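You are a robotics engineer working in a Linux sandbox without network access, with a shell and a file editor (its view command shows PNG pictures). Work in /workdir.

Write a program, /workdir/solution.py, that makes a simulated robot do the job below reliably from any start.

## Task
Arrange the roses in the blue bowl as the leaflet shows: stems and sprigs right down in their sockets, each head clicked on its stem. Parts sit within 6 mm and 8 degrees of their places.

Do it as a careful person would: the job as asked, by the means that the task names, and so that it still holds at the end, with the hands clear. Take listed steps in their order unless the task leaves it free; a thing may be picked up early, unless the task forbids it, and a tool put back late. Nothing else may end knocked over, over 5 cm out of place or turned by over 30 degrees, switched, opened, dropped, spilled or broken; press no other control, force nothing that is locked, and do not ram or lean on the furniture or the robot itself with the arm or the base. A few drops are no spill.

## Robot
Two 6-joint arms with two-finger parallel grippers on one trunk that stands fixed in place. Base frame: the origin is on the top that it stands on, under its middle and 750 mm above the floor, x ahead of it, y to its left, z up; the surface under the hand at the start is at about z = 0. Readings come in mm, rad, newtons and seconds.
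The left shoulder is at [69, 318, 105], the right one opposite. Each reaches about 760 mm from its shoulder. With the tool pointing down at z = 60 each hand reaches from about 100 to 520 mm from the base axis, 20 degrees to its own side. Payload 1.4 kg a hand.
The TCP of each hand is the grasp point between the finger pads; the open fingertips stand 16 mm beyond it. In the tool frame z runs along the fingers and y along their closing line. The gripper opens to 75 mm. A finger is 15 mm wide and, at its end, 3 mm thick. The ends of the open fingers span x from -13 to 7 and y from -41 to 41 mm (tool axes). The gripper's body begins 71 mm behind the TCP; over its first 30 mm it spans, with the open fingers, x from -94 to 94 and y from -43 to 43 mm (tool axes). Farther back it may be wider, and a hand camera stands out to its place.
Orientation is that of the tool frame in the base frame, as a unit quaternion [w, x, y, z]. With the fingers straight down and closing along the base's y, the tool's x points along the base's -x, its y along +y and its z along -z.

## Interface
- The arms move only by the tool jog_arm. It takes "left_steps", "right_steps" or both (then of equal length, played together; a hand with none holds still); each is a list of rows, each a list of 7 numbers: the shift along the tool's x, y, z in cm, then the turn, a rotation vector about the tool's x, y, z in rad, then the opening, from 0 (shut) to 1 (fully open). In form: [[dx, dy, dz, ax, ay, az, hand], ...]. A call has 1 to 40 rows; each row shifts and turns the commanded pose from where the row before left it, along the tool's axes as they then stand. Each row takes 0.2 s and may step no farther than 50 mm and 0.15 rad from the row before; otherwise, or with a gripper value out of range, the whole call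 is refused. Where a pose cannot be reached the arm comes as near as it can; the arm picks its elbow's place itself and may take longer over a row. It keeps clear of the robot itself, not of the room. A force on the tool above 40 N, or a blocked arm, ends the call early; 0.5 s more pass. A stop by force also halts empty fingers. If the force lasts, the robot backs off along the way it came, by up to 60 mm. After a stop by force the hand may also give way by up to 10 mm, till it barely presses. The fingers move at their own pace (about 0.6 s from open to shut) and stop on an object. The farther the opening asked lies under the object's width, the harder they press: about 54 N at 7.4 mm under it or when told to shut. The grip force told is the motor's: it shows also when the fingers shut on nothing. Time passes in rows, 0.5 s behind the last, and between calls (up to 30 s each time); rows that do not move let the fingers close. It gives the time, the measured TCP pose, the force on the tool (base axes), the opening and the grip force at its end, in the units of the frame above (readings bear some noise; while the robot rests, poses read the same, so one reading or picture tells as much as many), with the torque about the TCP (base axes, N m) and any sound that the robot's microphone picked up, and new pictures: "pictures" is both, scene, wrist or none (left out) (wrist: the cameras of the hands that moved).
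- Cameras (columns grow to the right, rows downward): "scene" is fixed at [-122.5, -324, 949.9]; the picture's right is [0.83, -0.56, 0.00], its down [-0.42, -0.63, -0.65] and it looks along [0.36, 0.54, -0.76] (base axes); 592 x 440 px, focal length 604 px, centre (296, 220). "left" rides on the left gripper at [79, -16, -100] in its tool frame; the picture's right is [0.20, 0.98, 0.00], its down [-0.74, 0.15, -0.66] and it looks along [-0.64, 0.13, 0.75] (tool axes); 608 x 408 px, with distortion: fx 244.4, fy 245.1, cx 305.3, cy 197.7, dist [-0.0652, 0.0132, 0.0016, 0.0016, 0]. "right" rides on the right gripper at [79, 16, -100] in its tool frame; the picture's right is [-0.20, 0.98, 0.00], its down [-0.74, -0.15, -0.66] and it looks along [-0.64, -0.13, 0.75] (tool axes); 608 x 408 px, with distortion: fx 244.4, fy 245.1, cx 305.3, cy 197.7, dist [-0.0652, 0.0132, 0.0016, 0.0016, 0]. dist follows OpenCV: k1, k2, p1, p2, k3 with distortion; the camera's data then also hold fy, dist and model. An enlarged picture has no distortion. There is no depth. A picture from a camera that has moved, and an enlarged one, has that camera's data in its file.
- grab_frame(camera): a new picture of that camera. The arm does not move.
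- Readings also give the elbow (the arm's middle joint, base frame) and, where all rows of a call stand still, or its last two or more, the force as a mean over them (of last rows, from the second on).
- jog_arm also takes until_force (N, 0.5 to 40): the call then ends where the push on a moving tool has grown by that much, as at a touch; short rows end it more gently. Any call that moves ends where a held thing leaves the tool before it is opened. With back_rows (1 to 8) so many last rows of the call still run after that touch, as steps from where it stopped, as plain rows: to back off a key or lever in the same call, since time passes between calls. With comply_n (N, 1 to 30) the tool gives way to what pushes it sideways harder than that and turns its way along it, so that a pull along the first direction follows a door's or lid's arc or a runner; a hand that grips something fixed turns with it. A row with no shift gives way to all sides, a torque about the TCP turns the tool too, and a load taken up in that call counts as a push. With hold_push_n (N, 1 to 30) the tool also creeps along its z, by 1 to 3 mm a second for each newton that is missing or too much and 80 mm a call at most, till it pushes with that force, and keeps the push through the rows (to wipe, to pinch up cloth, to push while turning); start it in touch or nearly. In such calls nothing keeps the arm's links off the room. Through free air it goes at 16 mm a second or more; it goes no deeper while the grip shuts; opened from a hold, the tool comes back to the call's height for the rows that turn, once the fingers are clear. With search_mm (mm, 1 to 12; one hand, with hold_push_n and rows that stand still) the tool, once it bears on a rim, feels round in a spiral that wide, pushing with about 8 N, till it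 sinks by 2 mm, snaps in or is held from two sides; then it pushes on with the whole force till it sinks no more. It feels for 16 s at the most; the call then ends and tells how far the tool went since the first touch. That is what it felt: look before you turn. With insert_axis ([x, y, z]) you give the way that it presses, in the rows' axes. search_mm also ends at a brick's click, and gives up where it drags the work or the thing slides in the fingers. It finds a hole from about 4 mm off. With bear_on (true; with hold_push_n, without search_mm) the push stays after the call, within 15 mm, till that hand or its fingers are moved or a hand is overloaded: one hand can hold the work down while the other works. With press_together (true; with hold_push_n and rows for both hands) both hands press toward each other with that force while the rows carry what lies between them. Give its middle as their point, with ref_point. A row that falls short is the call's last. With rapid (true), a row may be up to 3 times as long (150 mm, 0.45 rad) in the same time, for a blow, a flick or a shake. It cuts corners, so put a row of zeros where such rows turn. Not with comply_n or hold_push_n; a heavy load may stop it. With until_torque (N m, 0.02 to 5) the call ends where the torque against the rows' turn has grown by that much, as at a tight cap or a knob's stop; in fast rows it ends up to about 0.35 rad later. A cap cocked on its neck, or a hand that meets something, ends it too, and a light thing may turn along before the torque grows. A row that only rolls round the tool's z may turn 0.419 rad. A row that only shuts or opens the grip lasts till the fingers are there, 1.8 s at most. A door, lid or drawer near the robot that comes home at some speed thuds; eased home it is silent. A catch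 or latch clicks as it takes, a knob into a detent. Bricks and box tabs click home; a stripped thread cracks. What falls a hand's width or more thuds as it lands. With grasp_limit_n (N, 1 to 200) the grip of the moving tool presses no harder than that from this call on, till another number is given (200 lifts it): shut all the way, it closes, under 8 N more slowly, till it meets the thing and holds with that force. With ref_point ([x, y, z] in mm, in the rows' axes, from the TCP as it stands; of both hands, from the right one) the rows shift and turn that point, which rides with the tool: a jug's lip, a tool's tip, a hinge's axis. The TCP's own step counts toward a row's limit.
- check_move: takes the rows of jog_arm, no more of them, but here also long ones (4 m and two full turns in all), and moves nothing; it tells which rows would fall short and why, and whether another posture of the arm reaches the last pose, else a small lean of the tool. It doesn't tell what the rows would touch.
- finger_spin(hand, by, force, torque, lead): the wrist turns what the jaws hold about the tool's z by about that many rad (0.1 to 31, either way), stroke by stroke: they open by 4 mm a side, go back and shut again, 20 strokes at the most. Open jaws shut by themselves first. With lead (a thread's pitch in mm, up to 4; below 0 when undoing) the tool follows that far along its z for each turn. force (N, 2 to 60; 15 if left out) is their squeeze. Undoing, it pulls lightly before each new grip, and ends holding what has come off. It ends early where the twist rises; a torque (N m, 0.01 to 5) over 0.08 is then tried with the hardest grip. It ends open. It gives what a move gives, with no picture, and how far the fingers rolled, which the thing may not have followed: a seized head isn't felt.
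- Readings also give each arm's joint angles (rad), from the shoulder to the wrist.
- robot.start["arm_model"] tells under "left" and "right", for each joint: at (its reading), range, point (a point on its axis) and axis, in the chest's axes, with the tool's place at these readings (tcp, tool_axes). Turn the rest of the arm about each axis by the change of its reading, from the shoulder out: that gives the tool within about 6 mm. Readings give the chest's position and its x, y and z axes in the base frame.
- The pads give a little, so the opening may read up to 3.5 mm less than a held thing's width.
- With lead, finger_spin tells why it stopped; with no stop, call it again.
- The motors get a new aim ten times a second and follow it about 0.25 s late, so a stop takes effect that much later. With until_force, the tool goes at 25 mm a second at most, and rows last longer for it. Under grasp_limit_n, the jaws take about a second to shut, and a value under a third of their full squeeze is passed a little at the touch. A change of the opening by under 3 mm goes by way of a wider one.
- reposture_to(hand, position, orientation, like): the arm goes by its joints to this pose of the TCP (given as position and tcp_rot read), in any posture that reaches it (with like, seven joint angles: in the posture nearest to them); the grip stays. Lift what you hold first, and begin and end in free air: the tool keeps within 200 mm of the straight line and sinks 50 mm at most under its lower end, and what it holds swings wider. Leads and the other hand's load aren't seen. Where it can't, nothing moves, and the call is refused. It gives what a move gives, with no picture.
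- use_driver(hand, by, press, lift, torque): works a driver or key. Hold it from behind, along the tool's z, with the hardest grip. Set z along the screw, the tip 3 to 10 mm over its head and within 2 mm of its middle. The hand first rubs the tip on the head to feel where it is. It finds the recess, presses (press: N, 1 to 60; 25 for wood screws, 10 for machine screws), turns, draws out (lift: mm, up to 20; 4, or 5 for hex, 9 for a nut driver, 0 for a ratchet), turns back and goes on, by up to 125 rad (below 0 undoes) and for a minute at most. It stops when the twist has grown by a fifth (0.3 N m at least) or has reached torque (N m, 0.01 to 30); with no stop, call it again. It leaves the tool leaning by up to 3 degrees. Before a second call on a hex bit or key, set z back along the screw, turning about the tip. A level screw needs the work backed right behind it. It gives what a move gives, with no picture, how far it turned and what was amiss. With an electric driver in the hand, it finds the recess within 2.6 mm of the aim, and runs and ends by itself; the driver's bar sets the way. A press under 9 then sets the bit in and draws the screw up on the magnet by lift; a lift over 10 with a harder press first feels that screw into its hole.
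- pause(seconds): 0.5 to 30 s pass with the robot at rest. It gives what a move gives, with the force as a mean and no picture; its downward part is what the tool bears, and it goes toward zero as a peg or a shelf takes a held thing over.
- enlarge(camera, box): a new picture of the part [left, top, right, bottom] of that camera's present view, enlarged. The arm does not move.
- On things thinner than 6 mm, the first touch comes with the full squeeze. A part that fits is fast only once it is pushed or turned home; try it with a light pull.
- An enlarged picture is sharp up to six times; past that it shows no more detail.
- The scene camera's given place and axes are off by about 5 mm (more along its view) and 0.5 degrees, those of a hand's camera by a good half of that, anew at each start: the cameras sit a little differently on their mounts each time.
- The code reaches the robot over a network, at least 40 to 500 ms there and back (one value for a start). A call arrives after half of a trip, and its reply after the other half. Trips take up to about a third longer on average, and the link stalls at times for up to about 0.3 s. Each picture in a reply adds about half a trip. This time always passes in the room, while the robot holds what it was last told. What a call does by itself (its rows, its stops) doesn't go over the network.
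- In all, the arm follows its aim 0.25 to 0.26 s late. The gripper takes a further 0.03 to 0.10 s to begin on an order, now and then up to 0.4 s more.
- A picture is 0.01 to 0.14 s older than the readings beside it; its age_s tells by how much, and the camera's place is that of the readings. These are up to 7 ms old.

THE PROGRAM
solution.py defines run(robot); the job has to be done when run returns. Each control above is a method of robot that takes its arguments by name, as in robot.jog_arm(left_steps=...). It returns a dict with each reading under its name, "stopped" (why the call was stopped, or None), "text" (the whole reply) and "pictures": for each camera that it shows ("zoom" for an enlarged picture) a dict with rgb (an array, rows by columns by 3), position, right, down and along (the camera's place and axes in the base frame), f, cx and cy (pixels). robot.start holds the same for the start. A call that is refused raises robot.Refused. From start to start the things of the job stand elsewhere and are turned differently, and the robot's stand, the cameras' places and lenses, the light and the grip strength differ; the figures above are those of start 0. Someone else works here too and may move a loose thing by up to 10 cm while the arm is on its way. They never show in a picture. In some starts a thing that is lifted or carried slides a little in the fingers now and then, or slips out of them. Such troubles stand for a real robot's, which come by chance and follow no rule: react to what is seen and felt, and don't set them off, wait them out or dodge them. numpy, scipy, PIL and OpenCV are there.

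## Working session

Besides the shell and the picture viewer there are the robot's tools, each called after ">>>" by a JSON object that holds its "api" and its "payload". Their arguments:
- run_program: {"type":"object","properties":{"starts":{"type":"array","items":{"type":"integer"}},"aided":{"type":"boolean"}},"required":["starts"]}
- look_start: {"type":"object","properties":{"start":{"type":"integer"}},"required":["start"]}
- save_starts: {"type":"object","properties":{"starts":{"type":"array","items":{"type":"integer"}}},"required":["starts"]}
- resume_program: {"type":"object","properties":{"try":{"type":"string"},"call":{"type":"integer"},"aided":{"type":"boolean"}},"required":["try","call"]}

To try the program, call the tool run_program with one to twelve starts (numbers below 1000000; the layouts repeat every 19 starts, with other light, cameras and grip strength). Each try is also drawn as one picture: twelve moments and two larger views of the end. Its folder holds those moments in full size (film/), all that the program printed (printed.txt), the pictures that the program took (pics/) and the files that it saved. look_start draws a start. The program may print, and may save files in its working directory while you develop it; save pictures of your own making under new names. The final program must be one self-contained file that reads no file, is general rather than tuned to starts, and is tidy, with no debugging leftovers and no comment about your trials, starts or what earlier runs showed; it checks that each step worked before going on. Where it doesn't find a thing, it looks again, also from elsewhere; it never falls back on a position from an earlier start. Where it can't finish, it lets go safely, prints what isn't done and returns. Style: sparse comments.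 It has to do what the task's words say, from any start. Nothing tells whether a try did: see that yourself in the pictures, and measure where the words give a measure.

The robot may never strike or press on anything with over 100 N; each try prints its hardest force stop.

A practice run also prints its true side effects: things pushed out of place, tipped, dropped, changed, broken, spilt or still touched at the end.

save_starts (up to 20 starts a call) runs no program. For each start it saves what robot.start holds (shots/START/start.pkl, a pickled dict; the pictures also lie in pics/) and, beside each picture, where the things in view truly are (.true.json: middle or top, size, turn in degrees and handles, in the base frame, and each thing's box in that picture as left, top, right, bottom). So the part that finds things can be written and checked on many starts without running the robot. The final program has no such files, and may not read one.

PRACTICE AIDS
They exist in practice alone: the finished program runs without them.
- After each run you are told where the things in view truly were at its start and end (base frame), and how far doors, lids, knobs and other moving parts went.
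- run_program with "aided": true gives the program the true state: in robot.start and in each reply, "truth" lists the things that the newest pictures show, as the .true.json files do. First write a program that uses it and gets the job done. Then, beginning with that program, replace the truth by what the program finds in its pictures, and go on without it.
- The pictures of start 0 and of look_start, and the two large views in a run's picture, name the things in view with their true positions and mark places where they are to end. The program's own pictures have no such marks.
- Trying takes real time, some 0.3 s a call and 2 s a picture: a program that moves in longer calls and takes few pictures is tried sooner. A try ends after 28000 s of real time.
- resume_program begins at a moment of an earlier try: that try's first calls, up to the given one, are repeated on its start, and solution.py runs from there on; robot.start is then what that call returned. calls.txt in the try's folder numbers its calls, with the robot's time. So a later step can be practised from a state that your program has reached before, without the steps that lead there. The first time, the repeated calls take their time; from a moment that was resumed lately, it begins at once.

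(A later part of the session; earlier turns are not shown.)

>>> {"api": "run_program", "payload": {"starts": [120,96,98,100,102,105,106,109,110,111,112,113]}}

```text
start 120: the program ran to its end; ended at 2330 s after 1354 calls; force stops 0; side effects: none; picture: runs/018_start120/film.png
truly, at the start (base frame, mm): rose stem middle [192.0, 411.0, 69.0], turned -90.0 degrees; rose stem middle [244.0, 411.0, 69.0], turned -90.0 degrees; green sprig middle [447.0, 342.0, 68.0], turned -90.0 degrees; rose stem middle [296.0, 411.0, 69.0], turned -90.0 degrees; rose stem middle [348.0, 411.0, 69.0], turned -90.0 degrees; green sprig middle [375.0, 352.0, 68.0], turned -86.0 degrees; rose stem middle [400.0, 411.0, 69.0], turned -90.0 degrees; rose stem middle [452.0, 411.0, 69.0], turned -90.0 degrees; green sprig middle [372.0, 176.0, 68.0], turned -90.0 degrees; red rose head middle [71.0, 89.0, 22.0], turned -87.0 degrees; white rose head middle [280.0, 104.0, 30.0], turned -50.0 degrees; red rose head middle [446.0, 104.0, 30.0], turned -10.0 degrees; white rose head middle [363.0, 104.0, 30.0], turned 30.0 degrees; red rose head middle [446.0, 187.0, 30.0], turned 70.0 degrees; white rose head middle [446.0, 270.0, 30.0], turned 110.0 degrees; red cloth napkin middle [255.0, 608.0, 20.0], its own corners [[293.0, 595.0, 1.0], [289.0, 493.0, 1.0], [317.0, 550.0, 24.0], [251.0, 714.0, 1.0]], 20% lying open
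truly, at the end (base frame, mm): rose stem middle [297.0, 204.0, 120.0], turned 170.0 degrees; rose stem middle [207.0, 256.0, 120.0], turned -156.0 degrees; green sprig middle [330.0, 256.0, 120.0], turned -45.0 degrees; rose stem middle [297.0, 308.0, 120.0], turned -49.0 degrees; rose stem middle [292.0, 256.0, 128.0], turned -132.0 degrees; green sprig middle [235.0, 310.0, 120.0], turned -55.0 degrees; rose stem middle [255.0, 278.0, 128.0], turned -105.0 degrees; rose stem middle [255.0, 235.0, 128.0], turned -167.0 degrees; green sprig middle [236.0, 202.0, 120.0], turned -172.0 degrees; red rose head middle [61.0, 9.0, 22.0], turned 116.0 degrees; white rose head middle [316.0, 343.0, 182.0], turned -42.0 degrees; red rose head middle [310.0, 256.0, 199.0], turned -64.0 degrees; white rose head middle [316.0, 170.0, 182.0], turned 2.0 degrees; red rose head middle [246.0, 219.0, 199.0], turned 150.0 degrees; white rose head middle [330.0, 157.0, 25.0], turned 54.0 degrees; red cloth napkin middle [255.0, 608.0, 20.0], its own corners [[293.0, 595.0, 1.0], [289.0, 493.0, 1.0], [317.0, 550.0, 24.0], [251.0, 714.0, 1.0]], 20% lying open
the red head is not where it was
no red head is to be seen
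no red head is within reach
the fingers missed the red head
no red head is to be seen
no red head is to be seen
no red head is to be seen
no red head is to be seen
no red head is to be seen
the white head is not where it was
the white head is not where it was
the white head is not where it was
the white head is not where it was
something is in the way of the right hand
Not done: a red head for a red socket
Not done: a white head for a white socket

start 96: the program ran to its end; ended at 936 s after 541 calls; force stops 0; side effects: none; picture: runs/018_start96/film.png
truly, at the start (base frame, mm): rose stem middle [242.0, 411.0, 69.0], turned -90.0 degrees; rose stem middle [294.0, 411.0, 69.0], turned -90.0 degrees; green sprig middle [497.0, 342.0, 68.0], turned -90.0 degrees; rose stem middle [346.0, 411.0, 69.0], turned -90.0 degrees; rose stem middle [398.0, 411.0, 69.0], turned -90.0 degrees; green sprig middle [427.0, 349.0, 68.0], turned -90.0 degrees; rose stem middle [450.0, 411.0, 69.0], turned -90.0 degrees; rose stem middle [502.0, 411.0, 69.0], turned -90.0 degrees; green sprig middle [422.0, 176.0, 68.0], turned -90.0 degrees; red rose head middle [156.0, 151.0, 22.0], turned 162.0 degrees; white rose head middle [330.0, 104.0, 30.0], turned -50.0 degrees; red rose head middle [496.0, 104.0, 30.0], turned -10.0 degrees; white rose head middle [413.0, 104.0, 30.0], turned 30.0 degrees; red rose head middle [496.0, 187.0, 30.0], turned 70.0 degrees; white rose head middle [482.0, 285.0, 30.0], turned 11.0 degrees; red cloth napkin middle [305.0, 608.0, 20.0], its own corners [[343.0, 595.0, 1.0], [339.0, 493.0, 1.0], [367.0, 550.0, 24.0], [301.0, 714.0, 1.0]], 20% lying open
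truly, at the end (base frame, mm): rose stem middle [257.0, 257.0, 120.0], turned -42.0 degrees; rose stem middle [304.0, 277.0, 128.0], turned -52.0 degrees; green sprig middle [379.0, 256.0, 120.0], turned -63.0 degrees; rose stem middle [347.0, 308.0, 120.0], turned -56.0 degrees; rose stem middle [342.0, 256.0, 128.0], turned -62.0 degrees; green sprig middle [285.0, 202.0, 120.0], turned -84.0 degrees; rose stem middle [347.0, 204.0, 120.0], turned -117.0 degrees; rose stem middle [304.0, 235.0, 128.0], turned -121.0 degrees; green sprig middle [286.0, 310.0, 120.0], turned -80.0 degrees; red rose head middle [360.0, 256.0, 199.0], turned 140.0 degrees; white rose head middle [366.0, 342.0, 183.0], turned -64.0 degrees; red rose head middle [294.0, 293.0, 199.0], turned 25.0 degrees; white rose head middle [367.0, 170.0, 182.0], turned -1.0 degrees; red rose head middle [295.0, 219.0, 199.0], turned 121.0 degrees; white rose head middle [218.0, 257.0, 182.0], turned -50.0 degrees; red cloth napkin middle [305.0, 608.0, 20.0], its own corners [[343.0, 595.0, 1.0], [339.0, 493.0, 1.0], [367.0, 550.0, 24.0], [301.0, 714.0, 1.0]], 20% lying open

start 98: the program ran to its end; ended at 987 s after 535 calls; force stops 0; side effects: none; picture: runs/018_start98/film.png
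truly, at the start (base frame, mm): rose stem middle [242.0, 361.0, 69.0], turned -90.0 degrees; rose stem middle [294.0, 361.0, 69.0], turned -90.0 degrees; green sprig middle [497.0, 292.0, 68.0], turned -90.0 degrees; rose stem middle [346.0, 361.0, 69.0], turned -90.0 degrees; rose stem middle [398.0, 361.0, 69.0], turned -90.0 degrees; green sprig middle [427.0, 299.0, 68.0], turned -90.0 degrees; rose stem middle [450.0, 361.0, 69.0], turned -90.0 degrees; rose stem middle [502.0, 361.0, 69.0], turned -90.0 degrees; green sprig middle [422.0, 126.0, 68.0], turned -90.0 degrees; red rose head middle [116.0, 168.0, 22.0], turned 38.0 degrees; white rose head middle [330.0, 54.0, 30.0], turned -50.0 degrees; red rose head middle [496.0, 54.0, 30.0], turned -10.0 degrees; white rose head middle [413.0, 54.0, 30.0], turned 30.0 degrees; red rose head middle [496.0, 137.0, 30.0], turned 70.0 degrees; white rose head middle [496.0, 220.0, 30.0], turned 110.0 degrees; red cloth napkin middle [305.0, 558.0, 20.0], its own corners [[343.0, 545.0, 1.0], [339.0, 443.0, 1.0], [367.0, 500.0, 24.0], [301.0, 664.0, 1.0]], 20% lying open
truly, at the end (base frame, mm): rose stem middle [303.0, 228.0, 128.0], turned -119.0 degrees; rose stem middle [345.0, 259.0, 120.0], turned -42.0 degrees; green sprig middle [378.0, 207.0, 120.0], turned -70.0 degrees; rose stem middle [256.0, 207.0, 120.0], turned -123.0 degrees; rose stem middle [341.0, 207.0, 128.0], turned -131.0 degrees; green sprig middle [285.0, 152.0, 120.0], turned -174.0 degrees; rose stem middle [346.0, 155.0, 120.0], turned -143.0 degrees; rose stem middle [303.0, 185.0, 128.0], turned -102.0 degrees; green sprig middle [284.0, 260.0, 120.0], turned -92.0 degrees; red rose head middle [294.0, 170.0, 199.0], turned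 -31.0 degrees; white rose head middle [365.0, 293.0, 182.0], turned -77.0 degrees; red rose head middle [359.0, 206.0, 199.0], turned -4.0 degrees; white rose head middle [367.0, 122.0, 182.0], turned 111.0 degrees; red rose head middle [294.0, 243.0, 199.0], turned 113.0 degrees; white rose head middle [217.0, 208.0, 182.0], turned 78.0 degrees; red cloth napkin middle [305.0, 558.0, 20.0], its own corners [[343.0, 545.0, 1.0], [339.0, 443.0, 1.0], [367.0, 500.0, 24.0], [301.0, 664.0, 1.0]], 20% lying open

start 100: the program ran to its end; ended at 793 s after 520 calls; force stops 0; side effects: none; picture: runs/018_start100/film.png
truly, at the start (base frame, mm): rose stem middle [242.0, 361.0, 69.0], turned -90.0 degrees; rose stem middle [294.0, 361.0, 69.0], turned -90.0 degrees; green sprig middle [497.0, 292.0, 68.0], turned -90.0 degrees; rose stem middle [346.0, 361.0, 69.0], turned -90.0 degrees; rose stem middle [398.0, 361.0, 69.0], turned -90.0 degrees; green sprig middle [427.0, 299.0, 68.0], turned -90.0 degrees; rose stem middle [450.0, 361.0, 69.0], turned -90.0 degrees; rose stem middle [502.0, 361.0, 69.0], turned -90.0 degrees; green sprig middle [422.0, 126.0, 68.0], turned -90.0 degrees; red rose head middle [216.0, 89.0, 30.0], turned -117.0 degrees; white rose head middle [330.0, 54.0, 30.0], turned -50.0 degrees; red rose head middle [496.0, 54.0, 30.0], turned -10.0 degrees; white rose head middle [413.0, 54.0, 30.0], turned 30.0 degrees; red rose head middle [496.0, 137.0, 30.0], turned 70.0 degrees; white rose head middle [496.0, 220.0, 30.0], turned 110.0 degrees; red cloth napkin middle [305.0, 558.0, 20.0], its own corners [[343.0, 545.0, 1.0], [339.0, 443.0, 1.0], [367.0, 500.0, 24.0], [301.0, 664.0, 1.0]], 20% lying open
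truly, at the end (base frame, mm): rose stem middle [305.0, 184.0, 128.0], turned 157.0 degrees; rose stem middle [305.0, 227.0, 128.0], turned -165.0 degrees; green sprig middle [379.0, 206.0, 120.0], turned -59.0 degrees; rose stem middle [347.0, 154.0, 120.0], turned -117.0 degrees; rose stem middle [342.0, 206.0, 128.0], turned -133.0 degrees; green sprig middle [286.0, 152.0, 120.0], turned -173.0 degrees; rose stem middle [257.0, 206.0, 120.0], turned -172.0 degrees; rose stem middle [347.0, 258.0, 120.0], turned -88.0 degrees; green sprig middle [285.0, 260.0, 120.0], turned -93.0 degrees; red rose head middle [296.0, 243.0, 199.0], turned 178.0 degrees; white rose head middle [367.0, 120.0, 182.0], turned -104.0 degrees; red rose head middle [297.0, 168.0, 199.0], turned 34.0 degrees; white rose head middle [367.0, 292.0, 182.0], turned 35.0 degrees; red rose head middle [360.0, 206.0, 199.0], turned 129.0 degrees; white rose head middle [219.0, 207.0, 183.0], turned 95.0 degrees; red cloth napkin middle [305.0, 558.0, 20.0], its own corners [[343.0, 545.0, 1.0], [339.0, 443.0, 1.0], [367.0, 500.0, 24.0], [301.0, 664.0, 1.0]], 20% lying open

start 102: the program ran to its end; ended at 887 s after 537 calls; force stops 0; side effects: none; picture: runs/018_start102/film.png
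truly, at the start (base frame, mm): rose stem middle [242.0, 361.0, 69.0], turned -90.0 degrees; rose stem middle [294.0, 361.0, 69.0], turned -90.0 degrees; green sprig middle [497.0, 292.0, 68.0], turned -90.0 degrees; rose stem middle [346.0, 361.0, 69.0], turned -90.0 degrees; rose stem middle [398.0, 361.0, 69.0], turned -90.0 degrees; green sprig middle [427.0, 299.0, 68.0], turned -90.0 degrees; rose stem middle [450.0, 361.0, 69.0], turned -90.0 degrees; rose stem middle [502.0, 361.0, 69.0], turned -90.0 degrees; green sprig middle [422.0, 126.0, 68.0], turned -90.0 degrees; red rose head middle [145.0, -21.0, 22.0], turned 161.0 degrees; white rose head middle [330.0, 54.0, 30.0], turned -50.0 degrees; red rose head middle [496.0, 54.0, 30.0], turned -10.0 degrees; white rose head middle [413.0, 54.0, 30.0], turned 30.0 degrees; red rose head middle [496.0, 137.0, 30.0], turned 70.0 degrees; white rose head middle [496.0, 220.0, 30.0], turned 110.0 degrees; red cloth napkin middle [305.0, 558.0, 20.0], its own corners [[343.0, 545.0, 1.0], [339.0, 443.0, 1.0], [367.0, 500.0, 24.0], [301.0, 664.0, 1.0]], 20% lying open
truly, at the end (base frame, mm): rose stem middle [304.0, 185.0, 128.0], turned -128.0 degrees; rose stem middle [347.0, 154.0, 120.0], turned -117.0 degrees; green sprig middle [379.0, 206.0, 120.0], turned -61.0 degrees; rose stem middle [257.0, 207.0, 120.0], turned -154.0 degrees; rose stem middle [305.0, 228.0, 128.0], turned -121.0 degrees; green sprig middle [286.0, 152.0, 120.0], turned -156.0 degrees; rose stem middle [347.0, 258.0, 120.0], turned -49.0 degrees; rose stem middle [342.0, 206.0, 128.0], turned -89.0 degrees; green sprig middle [286.0, 260.0, 120.0], turned -95.0 degrees; red rose head middle [360.0, 206.0, 199.0], turned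 -137.0 degrees; white rose head middle [367.0, 120.0, 182.0], turned -92.0 degrees; red rose head middle [296.0, 243.0, 199.0], turned -30.0 degrees; white rose head middle [366.0, 292.0, 182.0], turned 9.0 degrees; red rose head middle [294.0, 169.0, 199.0], turned 151.0 degrees; white rose head middle [218.0, 207.0, 182.0], turned 121.0 degrees; red cloth napkin middle [305.0, 558.0, 20.0], its own corners [[343.0, 545.0, 1.0], [339.0, 443.0, 1.0], [367.0, 500.0, 24.0], [301.0, 664.0, 1.0]], 20% lying open

start 105: the program ran to its end; ended at 1034 s after 538 calls; force stops 0; side effects: none; picture: runs/018_start105/film.png
truly, at the start (base frame, mm): rose stem middle [242.0, 361.0, 69.0], turned -90.0 degrees; rose stem middle [294.0, 361.0, 69.0], turned -90.0 degrees; green sprig middle [497.0, 292.0, 68.0], turned -90.0 degrees; rose stem middle [346.0, 361.0, 69.0], turned -90.0 degrees; rose stem middle [398.0, 361.0, 69.0], turned -90.0 degrees; green sprig middle [427.0, 299.0, 68.0], turned -90.0 degrees; rose stem middle [450.0, 361.0, 69.0], turned -90.0 degrees; rose stem middle [502.0, 361.0, 69.0], turned -90.0 degrees; green sprig middle [422.0, 126.0, 68.0], turned -90.0 degrees; red rose head middle [150.0, 94.0, 22.0], turned 66.0 degrees; white rose head middle [330.0, 54.0, 30.0], turned -50.0 degrees; red rose head middle [496.0, 54.0, 30.0], turned -10.0 degrees; white rose head middle [413.0, 54.0, 30.0], turned 30.0 degrees; red rose head middle [496.0, 137.0, 30.0], turned 70.0 degrees; white rose head middle [496.0, 220.0, 30.0], turned 110.0 degrees; red cloth napkin middle [305.0, 558.0, 20.0], its own corners [[343.0, 545.0, 1.0], [339.0, 443.0, 1.0], [367.0, 500.0, 24.0], [301.0, 664.0, 1.0]], 20% lying open
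truly, at the end (base frame, mm): rose stem middle [304.0, 185.0, 128.0], turned -98.0 degrees; rose stem middle [342.0, 206.0, 128.0], turned -132.0 degrees; green sprig middle [380.0, 206.0, 120.0], turned -75.0 degrees; rose stem middle [347.0, 154.0, 120.0], turned -117.0 degrees; rose stem middle [304.0, 227.0, 128.0], turned -33.0 degrees; green sprig middle [285.0, 152.0, 120.0], turned -164.0 degrees; rose stem middle [257.0, 207.0, 120.0], turned -135.0 degrees; rose stem middle [347.0, 258.0, 120.0], turned -93.0 degrees; green sprig middle [286.0, 260.0, 120.0], turned -77.0 degrees; red rose head middle [360.0, 206.0, 199.0], turned 51.0 degrees; white rose head middle [368.0, 292.0, 182.0], turned -86.0 degrees; red rose head middle [295.0, 243.0, 199.0], turned -10.0 degrees; white rose head middle [368.0, 121.0, 182.0], turned 31.0 degrees; red rose head middle [294.0, 169.0, 199.0], turned 162.0 degrees; white rose head middle [219.0, 209.0, 183.0], turned 117.0 degrees; red cloth napkin middle [305.0, 558.0, 20.0], its own corners [[343.0, 545.0, 1.0], [339.0, 443.0, 1.0], [367.0, 500.0, 24.0], [301.0, 664.0, 1.0]], 20% lying open

start 106: the program ran to its end; ended at 11 s after 13 calls; force stops 0; side effects: none; picture: runs/018_start106/film.png
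truly, at the start (base frame, mm): rose stem middle [242.0, 361.0, 69.0], turned -90.0 degrees; rose stem middle [294.0, 361.0, 69.0], turned -90.0 degrees; green sprig middle [497.0, 295.0, 68.0], turned -90.0 degrees; rose stem middle [346.0, 361.0, 69.0], turned -90.0 degrees; rose stem middle [398.0, 361.0, 69.0], turned -90.0 degrees; green sprig middle [428.0, 300.0, 68.0], turned -90.0 degrees; rose stem middle [450.0, 361.0, 69.0], turned -90.0 degrees; rose stem middle [502.0, 361.0, 69.0], turned -90.0 degrees; green sprig middle [421.0, 127.0, 68.0], turned -90.0 degrees; red rose head middle [252.0, 101.0, 30.0], turned -84.0 degrees; white rose head middle [330.0, 54.0, 30.0], turned -50.0 degrees; red rose head middle [496.0, 54.0, 30.0], turned -10.0 degrees; white rose head middle [410.0, 70.0, 30.0], turned -104.0 degrees; red rose head middle [496.0, 137.0, 30.0], turned 70.0 degrees; white rose head middle [496.0, 220.0, 30.0], turned 110.0 degrees; red cloth napkin middle [305.0, 558.0, 20.0], its own corners [[343.0, 545.0, 1.0], [339.0, 443.0, 1.0], [367.0, 500.0, 24.0], [301.0, 664.0, 1.0]], 20% lying open
truly, at the end (base frame, mm): rose stem middle [242.0, 361.0, 69.0], turned -90.0 degrees; rose stem middle [294.0, 361.0, 69.0], turned -90.0 degrees; green sprig middle [497.0, 295.0, 68.0], turned -90.0 degrees; rose stem middle [346.0, 361.0, 69.0], turned -90.0 degrees; rose stem middle [398.0, 361.0, 69.0], turned -90.0 degrees; green sprig middle [428.0, 300.0, 68.0], turned -90.0 degrees; rose stem middle [450.0, 361.0, 69.0], turned -90.0 degrees; rose stem middle [502.0, 361.0, 69.0], turned -90.0 degrees; green sprig middle [421.0, 127.0, 68.0], turned -90.0 degrees; red rose head middle [252.0, 101.0, 30.0], turned -84.0 degrees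; white rose head middle [330.0, 54.0, 30.0], turned -50.0 degrees; red rose head middle [496.0, 54.0, 30.0], turned -10.0 degrees; white rose head middle [410.0, 70.0, 30.0], turned -104.0 degrees; red rose head middle [496.0, 137.0, 30.0], turned 70.0 degrees; white rose head middle [496.0, 220.0, 30.0], turned 110.0 degrees; blue rose bowl middle [317.0, 206.0, 53.0], turned -90.0 degrees
the bowl is not to be seen
Not done: a stem for a red socket
Not done: a stem for a red socket
Not done: a stem for a red socket
Not done: a stem for a white socket
Not done: a stem for a white socket
Not done: a stem for a white socket
Not done: a sprig for a green socket
Not done: a sprig for a green socket
Not done: a sprig for a green socket
Not done: a red head for a red socket
Not done: a red head for a red socket
Not done: a red head for a red socket
Not done: a white head for a white socket
Not done: a white head for a white socket
Not done: a white head for a white socket

start 109: the program ran to its end; ended at 928 s after 547 calls; force stops 0; side effects: none; picture: runs/018_start109/film.png
truly, at the start (base frame, mm): rose stem middle [242.0, 361.0, 69.0], turned -90.0 degrees; rose stem middle [294.0, 361.0, 69.0], turned -90.0 degrees; green sprig middle [497.0, 292.0, 68.0], turned -90.0 degrees; rose stem middle [346.0, 361.0, 69.0], turned -90.0 degrees; rose stem middle [398.0, 361.0, 69.0], turned -90.0 degrees; green sprig middle [427.0, 299.0, 68.0], turned -90.0 degrees; rose stem middle [450.0, 361.0, 69.0], turned -90.0 degrees; rose stem middle [502.0, 361.0, 69.0], turned -90.0 degrees; green sprig middle [422.0, 126.0, 68.0], turned -90.0 degrees; red rose head middle [106.0, 149.0, 22.0], turned -164.0 degrees; white rose head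 middle [330.0, 54.0, 30.0], turned -50.0 degrees; red rose head middle [496.0, 54.0, 30.0], turned -10.0 degrees; white rose head middle [413.0, 54.0, 30.0], turned 30.0 degrees; red rose head middle [496.0, 137.0, 30.0], turned 70.0 degrees; white rose head middle [496.0, 220.0, 30.0], turned 110.0 degrees; red cloth napkin middle [305.0, 558.0, 20.0], its own corners [[343.0, 545.0, 1.0], [339.0, 443.0, 1.0], [367.0, 500.0, 24.0], [301.0, 664.0, 1.0]], 20% lying open
truly, at the end (base frame, mm): rose stem middle [304.0, 184.0, 128.0], turned -129.0 degrees; rose stem middle [348.0, 258.0, 120.0], turned -37.0 degrees; green sprig middle [380.0, 205.0, 120.0], turned -45.0 degrees; rose stem middle [257.0, 206.0, 120.0], turned -125.0 degrees; rose stem middle [305.0, 227.0, 128.0], turned -120.0 degrees; green sprig middle [286.0, 152.0, 120.0], turned -143.0 degrees; rose stem middle [347.0, 154.0, 120.0], turned -152.0 degrees; rose stem middle [342.0, 205.0, 128.0], turned -97.0 degrees; green sprig middle [285.0, 260.0, 120.0], turned -96.0 degrees; red rose head middle [294.0, 169.0, 199.0], turned 151.0 degrees; white rose head middle [366.0, 120.0, 182.0], turned -105.0 degrees; red rose head middle [296.0, 243.0, 199.0], turned 36.0 degrees; white rose head middle [368.0, 291.0, 182.0], turned 45.0 degrees; red rose head middle [360.0, 204.0, 199.0], turned 104.0 degrees; white rose head middle [218.0, 207.0, 182.0], turned 34.0 degrees; red cloth napkin middle [305.0, 558.0, 20.0], its own corners [[343.0, 545.0, 1.0], [339.0, 443.0, 1.0], [367.0, 500.0, 24.0], [301.0, 664.0, 1.0]], 20% lying open

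start 110: the program ran to its end; ended at 990 s after 540 calls; force stops 0; side effects: none; picture: runs/018_start110/film.png
truly, at the start (base frame, mm): rose stem middle [242.0, 361.0, 69.0], turned -90.0 degrees; rose stem middle [294.0, 361.0, 69.0], turned -90.0 degrees; green sprig middle [497.0, 292.0, 68.0], turned -90.0 degrees; rose stem middle [346.0, 361.0, 69.0], turned -90.0 degrees; rose stem middle [398.0, 361.0, 69.0], turned -90.0 degrees; green sprig middle [427.0, 299.0, 68.0], turned -90.0 degrees; rose stem middle [450.0, 361.0, 69.0], turned -90.0 degrees; rose stem middle [502.0, 361.0, 69.0], turned -90.0 degrees; green sprig middle [422.0, 126.0, 68.0], turned -90.0 degrees; red rose head middle [231.0, 103.0, 30.0], turned -98.0 degrees; white rose head middle [330.0, 54.0, 30.0], turned -50.0 degrees; red rose head middle [496.0, 54.0, 30.0], turned -10.0 degrees; white rose head middle [413.0, 54.0, 30.0], turned 30.0 degrees; red rose head middle [496.0, 137.0, 30.0], turned 70.0 degrees; white rose head middle [496.0, 220.0, 30.0], turned 110.0 degrees; red cloth napkin middle [305.0, 558.0, 20.0], its own corners [[343.0, 545.0, 1.0], [339.0, 443.0, 1.0], [367.0, 500.0, 24.0], [301.0, 664.0, 1.0]], 20% lying open
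truly, at the end (base frame, mm): rose stem middle [305.0, 184.0, 128.0], turned 157.0 degrees; rose stem middle [304.0, 228.0, 128.0], turned -167.0 degrees; green sprig middle [379.0, 206.0, 120.0], turned -61.0 degrees; rose stem middle [257.0, 206.0, 120.0], turned -170.0 degrees; rose stem middle [342.0, 207.0, 128.0], turned -142.0 degrees; green sprig middle [286.0, 152.0, 120.0], turned -160.0 degrees; rose stem middle [347.0, 258.0, 120.0], turned -107.0 degrees; rose stem middle [347.0, 154.0, 120.0], turned -132.0 degrees; green sprig middle [285.0, 260.0, 120.0], turned -94.0 degrees; red rose head middle [360.0, 207.0, 199.0], turned -166.0 degrees; white rose head middle [365.0, 119.0, 182.0], turned -104.0 degrees; red rose head middle [295.0, 243.0, 199.0], turned -13.0 degrees; white rose head middle [366.0, 292.0, 182.0], turned 25.0 degrees; red rose head middle [297.0, 168.0, 199.0], turned 162.0 degrees; white rose head middle [218.0, 205.0, 182.0], turned 99.0 degrees; red cloth napkin middle [305.0, 558.0, 20.0], its own corners [[343.0, 545.0, 1.0], [339.0, 443.0, 1.0], [367.0, 500.0, 24.0], [301.0, 664.0, 1.0]], 20% lying open

start 111: the program ran to its end; ended at 887 s after 577 calls; force stops 0; side effects: none; picture: runs/018_start111/film.png
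truly, at the start (base frame, mm): rose stem middle [242.0, 361.0, 69.0], turned -90.0 degrees; rose stem middle [294.0, 361.0, 69.0], turned -90.0 degrees; green sprig middle [497.0, 292.0, 68.0], turned -90.0 degrees; rose stem middle [346.0, 361.0, 69.0], turned -90.0 degrees; rose stem middle [398.0, 361.0, 69.0], turned -90.0 degrees; green sprig middle [427.0, 299.0, 68.0], turned -90.0 degrees; rose stem middle [450.0, 361.0, 69.0], turned -90.0 degrees; rose stem middle [502.0, 361.0, 69.0], turned -90.0 degrees; green sprig middle [422.0, 126.0, 68.0], turned -90.0 degrees; red rose head middle [230.0, 81.0, 30.0], turned -55.0 degrees; white rose head middle [328.0, 98.0, 30.0], turned 169.0 degrees; red rose head middle [505.0, 31.0, 30.0], turned -3.0 degrees; white rose head middle [413.0, 54.0, 30.0], turned 30.0 degrees; red rose head middle [504.0, 114.0, 30.0], turned -104.0 degrees; white rose head middle [496.0, 220.0, 30.0], turned 110.0 degrees; red cloth napkin middle [305.0, 558.0, 20.0], its own corners [[343.0, 545.0, 1.0], [339.0, 443.0, 1.0], [367.0, 500.0, 24.0], [301.0, 664.0, 1.0]], 20% lying open
truly, at the end (base frame, mm): rose stem middle [305.0, 184.0, 128.0], turned -121.0 degrees; rose stem middle [347.0, 258.0, 120.0], turned -43.0 degrees; green sprig middle [379.0, 206.0, 120.0], turned -60.0 degrees; rose stem middle [257.0, 206.0, 120.0], turned -123.0 degrees; rose stem middle [342.0, 206.0, 128.0], turned -90.0 degrees; green sprig middle [285.0, 152.0, 120.0], turned -170.0 degrees; rose stem middle [347.0, 154.0, 120.0], turned -143.0 degrees; rose stem middle [305.0, 228.0, 128.0], turned -35.0 degrees; green sprig middle [286.0, 260.0, 120.0], turned -91.0 degrees; red rose head middle [295.0, 169.0, 199.0], turned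 -65.0 degrees; white rose head middle [368.0, 120.0, 182.0], turned 118.0 degrees; red rose head middle [360.0, 206.0, 199.0], turned 3.0 degrees; white rose head middle [218.0, 207.0, 182.0], turned 112.0 degrees; red rose head middle [297.0, 244.0, 199.0], turned 162.0 degrees; white rose head middle [367.0, 292.0, 182.0], turned -146.0 degrees; red cloth napkin middle [305.0, 558.0, 20.0], its own corners [[343.0, 545.0, 1.0], [339.0, 443.0, 1.0], [367.0, 500.0, 24.0], [301.0, 664.0, 1.0]], 20% lying open
the red head is not where it was

start 112: the program ran to its end; ended at 1000 s after 553 calls; force stops 0; side effects: none; picture: runs/018_start112/film.png
truly, at the start (base frame, mm): rose stem middle [242.0, 361.0, 69.0], turned -90.0 degrees; rose stem middle [294.0, 361.0, 69.0], turned -90.0 degrees; green sprig middle [497.0, 292.0, 68.0], turned -90.0 degrees; rose stem middle [346.0, 361.0, 69.0], turned -90.0 degrees; rose stem middle [398.0, 361.0, 69.0], turned -90.0 degrees; green sprig middle [427.0, 299.0, 68.0], turned -90.0 degrees; rose stem middle [450.0, 361.0, 69.0], turned -90.0 degrees; rose stem middle [502.0, 361.0, 69.0], turned -90.0 degrees; green sprig middle [422.0, 126.0, 68.0], turned -90.0 degrees; red rose head middle [201.0, 70.0, 22.0], turned 179.0 degrees; white rose head middle [330.0, 54.0, 30.0], turned -50.0 degrees; red rose head middle [496.0, 54.0, 30.0], turned -10.0 degrees; white rose head middle [413.0, 54.0, 30.0], turned 30.0 degrees; red rose head middle [496.0, 137.0, 30.0], turned 70.0 degrees; white rose head middle [496.0, 220.0, 30.0], turned 110.0 degrees; red cloth napkin middle [305.0, 558.0, 20.0], its own corners [[343.0, 545.0, 1.0], [339.0, 443.0, 1.0], [367.0, 500.0, 24.0],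 [301.0, 664.0, 1.0]], 20% lying open
truly, at the end (base frame, mm): rose stem middle [342.0, 206.0, 128.0], turned -89.0 degrees; rose stem middle [347.0, 154.0, 120.0], turned -143.0 degrees; green sprig middle [380.0, 206.0, 120.0], turned -71.0 degrees; rose stem middle [257.0, 206.0, 120.0], turned -171.0 degrees; rose stem middle [305.0, 184.0, 128.0], turned -106.0 degrees; green sprig middle [285.0, 152.0, 120.0], turned -127.0 degrees; rose stem middle [347.0, 258.0, 120.0], turned -37.0 degrees; rose stem middle [305.0, 228.0, 128.0], turned -102.0 degrees; green sprig middle [285.0, 260.0, 120.0], turned -96.0 degrees; red rose head middle [296.0, 243.0, 199.0], turned 100.0 degrees; white rose head middle [368.0, 120.0, 182.0], turned -92.0 degrees; red rose head middle [296.0, 169.0, 199.0], turned 24.0 degrees; white rose head middle [368.0, 291.0, 182.0], turned 36.0 degrees; red rose head middle [360.0, 206.0, 199.0], turned 121.0 degrees; white rose head middle [218.0, 207.0, 183.0], turned 87.0 degrees; red cloth napkin middle [305.0, 558.0, 20.0], its own corners [[343.0, 545.0, 1.0], [339.0, 443.0, 1.0], [367.0, 500.0, 24.0], [301.0, 664.0, 1.0]], 20% lying open

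start 113: the program ran to its end; ended at 795 s after 518 calls; force stops 0; side effects: none; picture: runs/018_start113/film.png
truly, at the start (base frame, mm): rose stem middle [242.0, 361.0, 69.0], turned -90.0 degrees; rose stem middle [294.0, 361.0, 69.0], turned -90.0 degrees; green sprig middle [497.0, 292.0, 68.0], turned -90.0 degrees; rose stem middle [346.0, 361.0, 69.0], turned -90.0 degrees; rose stem middle [398.0, 361.0, 69.0], turned -90.0 degrees; green sprig middle [427.0, 299.0, 68.0], turned -90.0 degrees; rose stem middle [450.0, 361.0, 69.0], turned -90.0 degrees; rose stem middle [502.0, 361.0, 69.0], turned -90.0 degrees; green sprig middle [422.0, 126.0, 68.0], turned -90.0 degrees; red rose head middle [154.0, 98.0, 22.0], turned 110.0 degrees; white rose head middle [330.0, 54.0, 30.0], turned -50.0 degrees; red rose head middle [496.0, 54.0, 30.0], turned -10.0 degrees; white rose head middle [413.0, 54.0, 30.0], turned 30.0 degrees; red rose head middle [496.0, 137.0, 30.0], turned 70.0 degrees; white rose head middle [496.0, 220.0, 30.0], turned 110.0 degrees; red cloth napkin middle [305.0, 558.0, 20.0], its own corners [[343.0, 545.0, 1.0], [339.0, 443.0, 1.0], [367.0, 500.0, 24.0], [301.0, 664.0, 1.0]], 20% lying open
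truly, at the end (base frame, mm): rose stem middle [342.0, 206.0, 128.0], turned -99.0 degrees; rose stem middle [347.0, 154.0, 120.0], turned -108.0 degrees; green sprig middle [379.0, 206.0, 120.0], turned -63.0 degrees; rose stem middle [257.0, 206.0, 120.0], turned -122.0 degrees; rose stem middle [304.0, 185.0, 128.0], turned -129.0 degrees; green sprig middle [285.0, 260.0, 120.0], turned -55.0 degrees; rose stem middle [347.0, 258.0, 120.0], turned -46.0 degrees; rose stem middle [305.0, 228.0, 128.0], turned -121.0 degrees; green sprig middle [286.0, 152.0, 120.0], turned -174.0 degrees; red rose head middle [360.0, 206.0, 199.0], turned 109.0 degrees; white rose head middle [366.0, 292.0, 182.0], turned -55.0 degrees; red rose head middle [296.0, 243.0, 199.0], turned -31.0 degrees; white rose head middle [366.0, 120.0, 182.0], turned 58.0 degrees; red rose head middle [295.0, 169.0, 199.0], turned 159.0 degrees; white rose head middle [218.0, 207.0, 182.0], turned 98.0 degrees; red cloth napkin middle [305.0, 558.0, 20.0], its own corners [[343.0, 545.0, 1.0], [339.0, 443.0, 1.0], [367.0, 500.0, 24.0], [301.0, 664.0, 1.0]], 20% lying open
```

```bash
cd /workdir; ls runs/018_start106/v; cat runs/018_start106/out.txt; python3 tools/lv.py 4 .55 018_start106 0 1 2 3 4 5 6 7; grep -v 'option\|\] rod \|stands\|  sight\|push\|align\|lean\|\] fix\|settle\|route' runs/018_start120/out.txt | awk '/seated sprig/{n++} n>=3' | cut -c1-200 | head -90
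```

```text
000__s.png
001__l.png
002_bowl_l.png
003_bowl_l.png
004__r.png
005_bowl_r.png
006_bowl_r.png
007_bowl_r.png
008_bowl_r.png
[319 486s cpu57] seated sprig 7
[319 486s cpu60] plan red head [430.02 105.42   8.95] 0.66 left 52.00 0
[324 504s cpu60] sight 0.84 [-6.12 -1.88  0.  ]
[328 511s cpu60] grip 46.80
[329 513s cpu61] stage 0 left 19.51 3.92
[347 540s cpu62] seated red head 0
[347 540s cpu64] plan red head [55.07 88.28  1.55] 0.74 left 44.00 2
[354 557s cpu65] sight -0.02 [-6.51  0.85  0.  ]
[354 557s cpu65] TROUBLE the red head is not where it was
[362 574s cpu67] bowl [249.25 256.41  85.  ] 0.52
[411 648s cpu82] head red head [431.   192.49  32.  ] 0.67 [428.77 189.97   8.4 ] 0.52 [0.07 0.   1.  ]
[411 648s cpu83] head red head [251.   501.49  32.  ] 0.32 [255.33 501.91   0.75] 0.31 [0.18 0.79 0.59]
[411 648s cpu83] head white head [434.   276.49  32.  ] 0.36 [426.26 271.8   10.19] 0.31 [-0.58 -0.61  0.54]
[411 648s cpu84] head white head [266.   108.49  32.  ] 0.66 [264.25 104.94   8.65] 0.56 [-0.2  -0.01  0.98]
[411 648s cpu84] head white head [347.   108.49  32.  ] 0.63 [344.32 105.58  11.21] 0.56 [-0.71  0.48  0.52]
[411 648s cpu85] head white head [374.   510.49  32.  ] 0.17 [368.87 508.17  -7.76] 0.26 [0.18 0.83 0.53]
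[411 648s cpu85] stock 4 red [429 190   8]; whi [264 105   9]; whi [344 106  11]; whi [426 272  10]
[411 648s cpu86] plan red head [428.77 189.97   8.4 ] 0.57 left 44.00 2
[414 666s cpu86] sight 0.84 [-1.69  0.34  0.  ]
[418 673s cpu86] grip 46.30
[419 675s cpu86] stage 2 left 17.78 3.82
[436 700s cpu87] seated red head 2
[436 700s cpu87] TROUBLE no red head is to be seen
[446 718s cpu88] bowl [249.26 256.41  85.  ] 0.52
[498 800s cpu102] head red head [251.   501.49  32.  ] 0.28 [255.46 498.     4.12] 0.28 [-0.09  0.84  0.53]
[498 800s cpu102] head red head [68.   33.49 32.  ] 0.41 [67.89 17.87 -5.2 ] 0.59 [-0.55 -0.59  0.58]
[498 800s cpu103] head white head [266.   108.49  32.  ] 0.64 [263.12 105.12   9.03] 0.51 [-0.07 -0.11  0.99]
[498 800s cpu103] head white head [434.   276.49  32.  ] 0.38 [427.77 272.52   7.97] 0.42 [-0.42 -0.74  0.53]
[498 800s cpu104] head white head [344.   111.49  32.  ] 0.61 [345.28 105.93  10.58] 0.52 [-0.17  0.09  0.98]
[498 800s cpu104] head white head [374.   510.49  32.  ] 0.13 [370.69 514.53 -10.36] 0.19 [0.1  0.85 0.51]
[498 800s cpu104] head white head [20.    3.49 32.  ] 0.55 [11.45  0.02  8.07] 0.38 [0.86 0.03 0.5 ]
[498 800s cpu104] stock 4 red [84 28 -3][-0.55 -0.59  0.58]; whi [263 105   9]; whi [345 106  11]; whi [428 273   8]
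[498 800s cpu104] TROUBLE no red head is within reach
[502 811s cpu105] bowl [249.26 256.41  85.  ] 0.53
[554 904s cpu120] head red head [251.   501.49  32.  ] 0.30 [251.01 492.54   7.12] 0.31 [ 0.82 -0.04  0.57]
[554 904s cpu120] head red head [65.   39.49 32.  ] 0.46 [68.89 25.11  0.26] 0.49 [-0.16 -0.82  0.55]
[554 904s cpu121] head white head [347.   111.49  32.  ] 0.64 [344.86 106.25  10.73] 0.55 [-0.66  0.53  0.53]
[554 904s cpu121] head white head [266.   108.49  32.  ] 0.66 [264.17 105.47   9.36] 0.53 [-0.14 -0.04  0.99]
[554 904s cpu122] head white head [437.   276.49  32.  ] 0.39 [426.39 271.88  10.06] 0.41 [-0.5  -0.69  0.53]
[554 904s cpu122] head white head [371.   510.49  32.  ] 0.17 [372.06 514.18 -11.32] 0.24 [ 0.87 -0.    0.5 ]
[554 904s cpu122] head white head [20.    3.49 32.  ] 0.56 [11.57 -0.24  8.27] 0.40 [-0.8  -0.28  0.52]
[554 904s cpu122] stock 4 red [69 25  0]; whi [264 105   9]; whi [345 106  11]; whi [426 272  10]
[554 904s cpu123] plan red head [68.89 25.11  0.26] 0.56 left 44.00 1
[559 926s cpu123] sight 0.65 [11.13 -7.35  0.  ]
[563 932s cpu123] grip 0.00
[563 932s cpu123] TROUBLE the fingers missed the red head
[573 950s cpu124] bowl [249.21 256.37  85.  ] 0.51
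[624 1029s cpu139] head red head [251.   498.49  32.  ] 0.31 [260.97 513.31  -6.8 ] 0.31 [-0.08  0.83  0.56]
[624 1029s cpu139] head red head [56.   30.49 32.  ] 0.42 [49.53 13.56 -7.9 ] 0.58 [-0.39 -0.75  0.54]
[624 1029s cpu140] head white head [431.   276.49  32.  ] 0.41 [427.21 271.93   9.75] 0.45 [-0.28 -0.81  0.51]
[624 1029s cpu140] head white head [347.   111.49  32.  ] 0.56 [345.34 105.8   10.82] 0.46 [-0.05  0.82  0.56]
[624 1029s cpu141] head white head [266.   105.49  32.  ] 0.65 [262.31 105.38   9.06] 0.56 [-0.06 -0.12  0.99]
[624 1029s cpu141] head white head [20.    9.49 32.  ] 0.34 [13.28 14.53 11.83] 0.49 [-0.4  -0.75  0.53]
[624 1029s cpu141] head white head [ 83.   270.49  32.  ] 0.21 [ 73.95 274.16   3.97] 0.38 [0.72 0.43 0.55]
[624 1029s cpu142] head white head [374.   510.49  32.  ] 0.13 [368.9  505.09  -6.11] 0.19 [-0.56  0.63  0.54]
[624 1029s cpu142] stock 3 whi [262 105   9]; whi [345 106  11]; whi [427 272  10]
[624 1029s cpu142] TROUBLE no red head is to be seen
[628 1042s cpu142] bowl [249.21 256.37  85.  ] 0.50
[681 1124s cpu159] head red head [254.   501.49  32.  ] 0.31 [259.18 508.59  -2.87] 0.30 [ 0.48 -0.69  0.54]
[681 1124s cpu159] head red head [53.   36.49 32.  ] 0.41 [49.71 15.67 -6.06] 0.55 [-0.53 -0.68  0.5 ]
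[681 1124s cpu159] head white head [347.   111.49  32.  ] 0.62 [345.   106.1    9.24] 0.52 [-0.17  0.05  0.98]
[681 1124s cpu160] head white head [266.   105.49  32.  ] 0.68 [263.07 104.6   10.14] 0.56 [-0.03 -0.09  1.  ]
[681 1124s cpu160] head white head [431.   276.49  32.  ] 0.39 [426.2  271.27  11.72] 0.45 [-0.37 -0.8   0.48]
[681 1124s cpu160] head white head [20.    6.49 32.  ] 0.50 [13.2   4.48  8.16] 0.71 [-0.86  0.04  0.52]
[681 1124s cpu161] head white head [371.   510.49  32.  ] 0.13 [369.41 505.78  -6.05] 0.19 [0.79 0.33 0.52]
[681 1124s cpu161] stock 3 whi [263 105  10]; whi [345 106   9]; whi [433 287  32][-0.37 -0.8   0.48]
[681 1124s cpu161] TROUBLE no red head is to be seen
[685 1135s cpu162] bowl [249.26 256.41  85.  ] 0.52
[736 1212s cpu178] head red head [56.   33.49 32.  ] 0.46 [47.38 11.97 -7.03] 0.59 [-0.54 -0.63  0.56]
[736 1212s cpu178] head red head [251.   501.49  32.  ] 0.29 [258.33 505.08   0.15] 0.29 [0.74 0.39 0.55]
[736 1212s cpu179] head white head [431.   276.49  32.  ] 0.39 [426.37 272.6    9.89] 0.45 [-0.26 -0.81  0.53]
[736 1212s cpu179] head white head [266.   108.49  32.  ] 0.66 [263.45 106.12   8.73] 0.53 [-0.07 -0.13  0.99]
[736 1212s cpu180] head white head [347.   111.49  32.  ] 0.59 [345.29 106.78   9.6 ] 0.52 [0.38 0.79 0.48]
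[736 1212s cpu180] head white head [20.    6.49 32.  ] 0.34 [13.62 20.32  8.07] 0.56 [-0.39 -0.8   0.45]
[736 1212s cpu180] head white head [371.   510.49  32.  ] 0.15 [369.51 506.04  -6.02] 0.27 [-0.35  0.77  0.54]
[736 1212s cpu180] stock 3 whi [263 106   9]; whi [345 107  10]; whi [429 287  32][-0.26 -0.81  0.53]
[736 1212s cpu180] TROUBLE no red head is to be seen
[740 1225s cpu181] bowl [249.26 256.41  85.  ] 0.52
[791 1306s cpu199] head red head [251.   498.49  32.  ] 0.33 [257.69 508.47  -4.57] 0.31 [ 0.47 -0.71  0.52]
[791 1306s cpu199] head red head [53.   36.49 32.  ] 0.45 [49.51 15.8  -6.53] 0.68 [-0.45 -0.67  0.58]
[791 1306s cpu200] head white head [269.   105.49  32.  ] 0.67 [263.07 105.28  11.14] 0.55 [-0.16  0.01  0.99]
[791 1306s cpu201] head white head [434.   276.49  32.  ] 0.39 [425.63 271.25  11.51] 0.41 [-0.66 -0.53  0.53]
[791 1306s cpu201] head white head [347.   111.49  32.  ] 0.62 [344.88 106.31  10.39] 0.56 [-0.21  0.17  0.96]
[791 1306s cpu201] head white head [20.    6.49 32.  ] 0.38 [11.39 -1.08  7.71] 0.47 [-0.04  0.84  0.54]
[791 1306s cpu202] head white head [371.   519.49  32.  ] 0.19 [370.69 516.24 -12.32] 0.29 [-0.1   0.89  0.44]
[791 1306s cpu202] stock 4 whi [263 105  11]; whi [345 106  10]; whi [426 271  12]; whi [372 487   6][-0.1   0.89  0.44]
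[791 1306s cpu202] TROUBLE no red head is to be seen
[795 1320s cpu202] bowl [249.26 256.41  85.  ] 0.52
[848 1399s cpu220] head red head [251.   504.49  32.  ] 0.28 [262.07 511.66  -4.65] 0.28 [-0.08  0.85  0.52]
[848 1399s cpu220] head white head [266.   105.49  32.  ] 0.66 [263.39 104.96  10.1 ] 0.57 [-0.15 -0.06  0.99]
```

View /tmp/a.png

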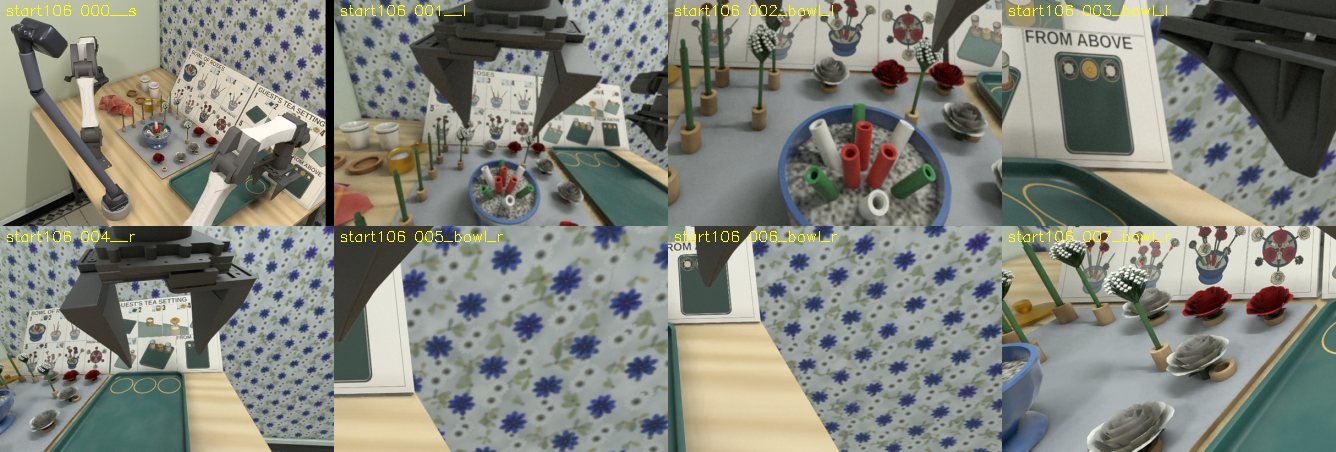

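>>> {"api": "save_starts", "payload": {"starts": [106,200,201,202,203,204,205,206,207,208,209,210,211,212,213,214,215,216,217,218]}}

```text
shots/106: start.pkl, pics/000_scene.true.json, pics/000_right.true.json, pics/000_left.true.json
shots/200: start.pkl, pics/000_scene.true.json, pics/000_right.true.json, pics/000_left.true.json
shots/201: start.pkl, pics/000_scene.true.json, pics/000_right.true.json, pics/000_left.true.json
shots/202: start.pkl, pics/000_scene.true.json, pics/000_right.true.json, pics/000_left.true.json
shots/203: start.pkl, pics/000_scene.true.json, pics/000_right.true.json, pics/000_left.true.json
shots/204: start.pkl, pics/000_scene.true.json, pics/000_right.true.json, pics/000_left.true.json
shots/205: start.pkl, pics/000_scene.true.json, pics/000_right.true.json, pics/000_left.true.json
shots/206: start.pkl, pics/000_scene.true.json, pics/000_right.true.json, pics/000_left.true.json
shots/207: start.pkl, pics/000_scene.true.json, pics/000_right.true.json, pics/000_left.true.json
shots/208: start.pkl, pics/000_scene.true.json, pics/000_right.true.json, pics/000_left.true.json
shots/209: start.pkl, pics/000_scene.true.json, pics/000_right.true.json, pics/000_left.true.json
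shots/210: start.pkl, pics/000_scene.true.json, pics/000_right.true.json, pics/000_left.true.json
shots/211: start.pkl, pics/000_scene.true.json, pics/000_right.true.json, pics/000_left.true.json
shots/212: start.pkl, pics/000_scene.true.json, pics/000_right.true.json, pics/000_left.true.json
shots/213: start.pkl, pics/000_scene.true.json, pics/000_right.true.json, pics/000_left.true.json
shots/214: start.pkl, pics/000_scene.true.json, pics/000_right.true.json, pics/000_left.true.json
shots/215: start.pkl, pics/000_scene.true.json, pics/000_right.true.json, pics/000_left.true.json
shots/216: start.pkl, pics/000_scene.true.json, pics/000_right.true.json, pics/000_left.true.json
shots/217: start.pkl, pics/000_scene.true.json, pics/000_right.true.json, pics/000_left.true.json
shots/218: start.pkl, pics/000_scene.true.json, pics/000_right.true.json, pics/000_left.true.json
```

>>> {"api": "save_starts", "payload": {"starts": [219,220,221,222,223,224,225,226,227,228,229,230,231,232,233,234,235,236,237,238]}}

```text
shots/219: start.pkl, pics/000_scene.true.json, pics/000_right.true.json, pics/000_left.true.json
shots/220: start.pkl, pics/000_scene.true.json, pics/000_right.true.json, pics/000_left.true.json
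shots/221: start.pkl, pics/000_scene.true.json, pics/000_right.true.json, pics/000_left.true.json
shots/222: start.pkl, pics/000_scene.true.json, pics/000_right.true.json, pics/000_left.true.json
shots/223: start.pkl, pics/000_scene.true.json, pics/000_right.true.json, pics/000_left.true.json
shots/224: start.pkl, pics/000_scene.true.json, pics/000_right.true.json, pics/000_left.true.json
shots/225: start.pkl, pics/000_scene.true.json, pics/000_right.true.json, pics/000_left.true.json
shots/226: start.pkl, pics/000_scene.true.json, pics/000_right.true.json, pics/000_left.true.json
shots/227: start.pkl, pics/000_scene.true.json, pics/000_right.true.json, pics/000_left.true.json
shots/228: start.pkl, pics/000_scene.true.json, pics/000_right.true.json, pics/000_left.true.json
shots/229: start.pkl, pics/000_scene.true.json, pics/000_right.true.json, pics/000_left.true.json
shots/230: start.pkl, pics/000_scene.true.json, pics/000_right.true.json, pics/000_left.true.json
shots/231: start.pkl, pics/000_scene.true.json, pics/000_right.true.json, pics/000_left.true.json
shots/232: start.pkl, pics/000_scene.true.json, pics/000_right.true.json, pics/000_left.true.json
shots/233: start.pkl, pics/000_scene.true.json, pics/000_right.true.json, pics/000_left.true.json
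shots/234: start.pkl, pics/000_scene.true.json, pics/000_right.true.json, pics/000_left.true.json
shots/235: start.pkl, pics/000_scene.true.json, pics/000_right.true.json, pics/000_left.true.json
shots/236: start.pkl, pics/000_scene.true.json, pics/000_right.true.json, pics/000_left.true.json
shots/237: start.pkl, pics/000_scene.true.json, pics/000_right.true.json, pics/000_left.true.json
shots/238: start.pkl, pics/000_scene.true.json, pics/000_right.true.json, pics/000_left.true.json
```

>>> {"api": "save_starts", "payload": {"starts": [239,240,241,242,243,244,245,246,247,248,249,250,251,252,253,254,255,256,257,258]}}

```text
shots/239: start.pkl, pics/000_scene.true.json, pics/000_right.true.json, pics/000_left.true.json
shots/240: start.pkl, pics/000_scene.true.json, pics/000_right.true.json, pics/000_left.true.json
shots/241: start.pkl, pics/000_scene.true.json, pics/000_right.true.json, pics/000_left.true.json
shots/242: start.pkl, pics/000_scene.true.json, pics/000_right.true.json, pics/000_left.true.json
shots/243: start.pkl, pics/000_scene.true.json, pics/000_right.true.json, pics/000_left.true.json
shots/244: start.pkl, pics/000_scene.true.json, pics/000_right.true.json, pics/000_left.true.json
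shots/245: start.pkl, pics/000_scene.true.json, pics/000_right.true.json, pics/000_left.true.json
shots/246: start.pkl, pics/000_scene.true.json, pics/000_right.true.json, pics/000_left.true.json
shots/247: start.pkl, pics/000_scene.true.json, pics/000_right.true.json, pics/000_left.true.json
shots/248: start.pkl, pics/000_scene.true.json, pics/000_right.true.json, pics/000_left.true.json
shots/249: start.pkl, pics/000_scene.true.json, pics/000_right.true.json, pics/000_left.true.json
shots/250: start.pkl, pics/000_scene.true.json, pics/000_right.true.json, pics/000_left.true.json
shots/251: start.pkl, pics/000_scene.true.json, pics/000_right.true.json, pics/000_left.true.json
shots/252: start.pkl, pics/000_scene.true.json, pics/000_right.true.json, pics/000_left.true.json
shots/253: start.pkl, pics/000_scene.true.json, pics/000_right.true.json, pics/000_left.true.json
shots/254: start.pkl, pics/000_scene.true.json, pics/000_right.true.json, pics/000_left.true.json
shots/255: start.pkl, pics/000_scene.true.json, pics/000_right.true.json, pics/000_left.true.json
shots/256: start.pkl, pics/000_scene.true.json, pics/000_right.true.json, pics/000_left.true.json
shots/257: start.pkl, pics/000_scene.true.json, pics/000_right.true.json, pics/000_left.true.json
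shots/258: start.pkl, pics/000_scene.true.json, pics/000_right.true.json, pics/000_left.true.json
```

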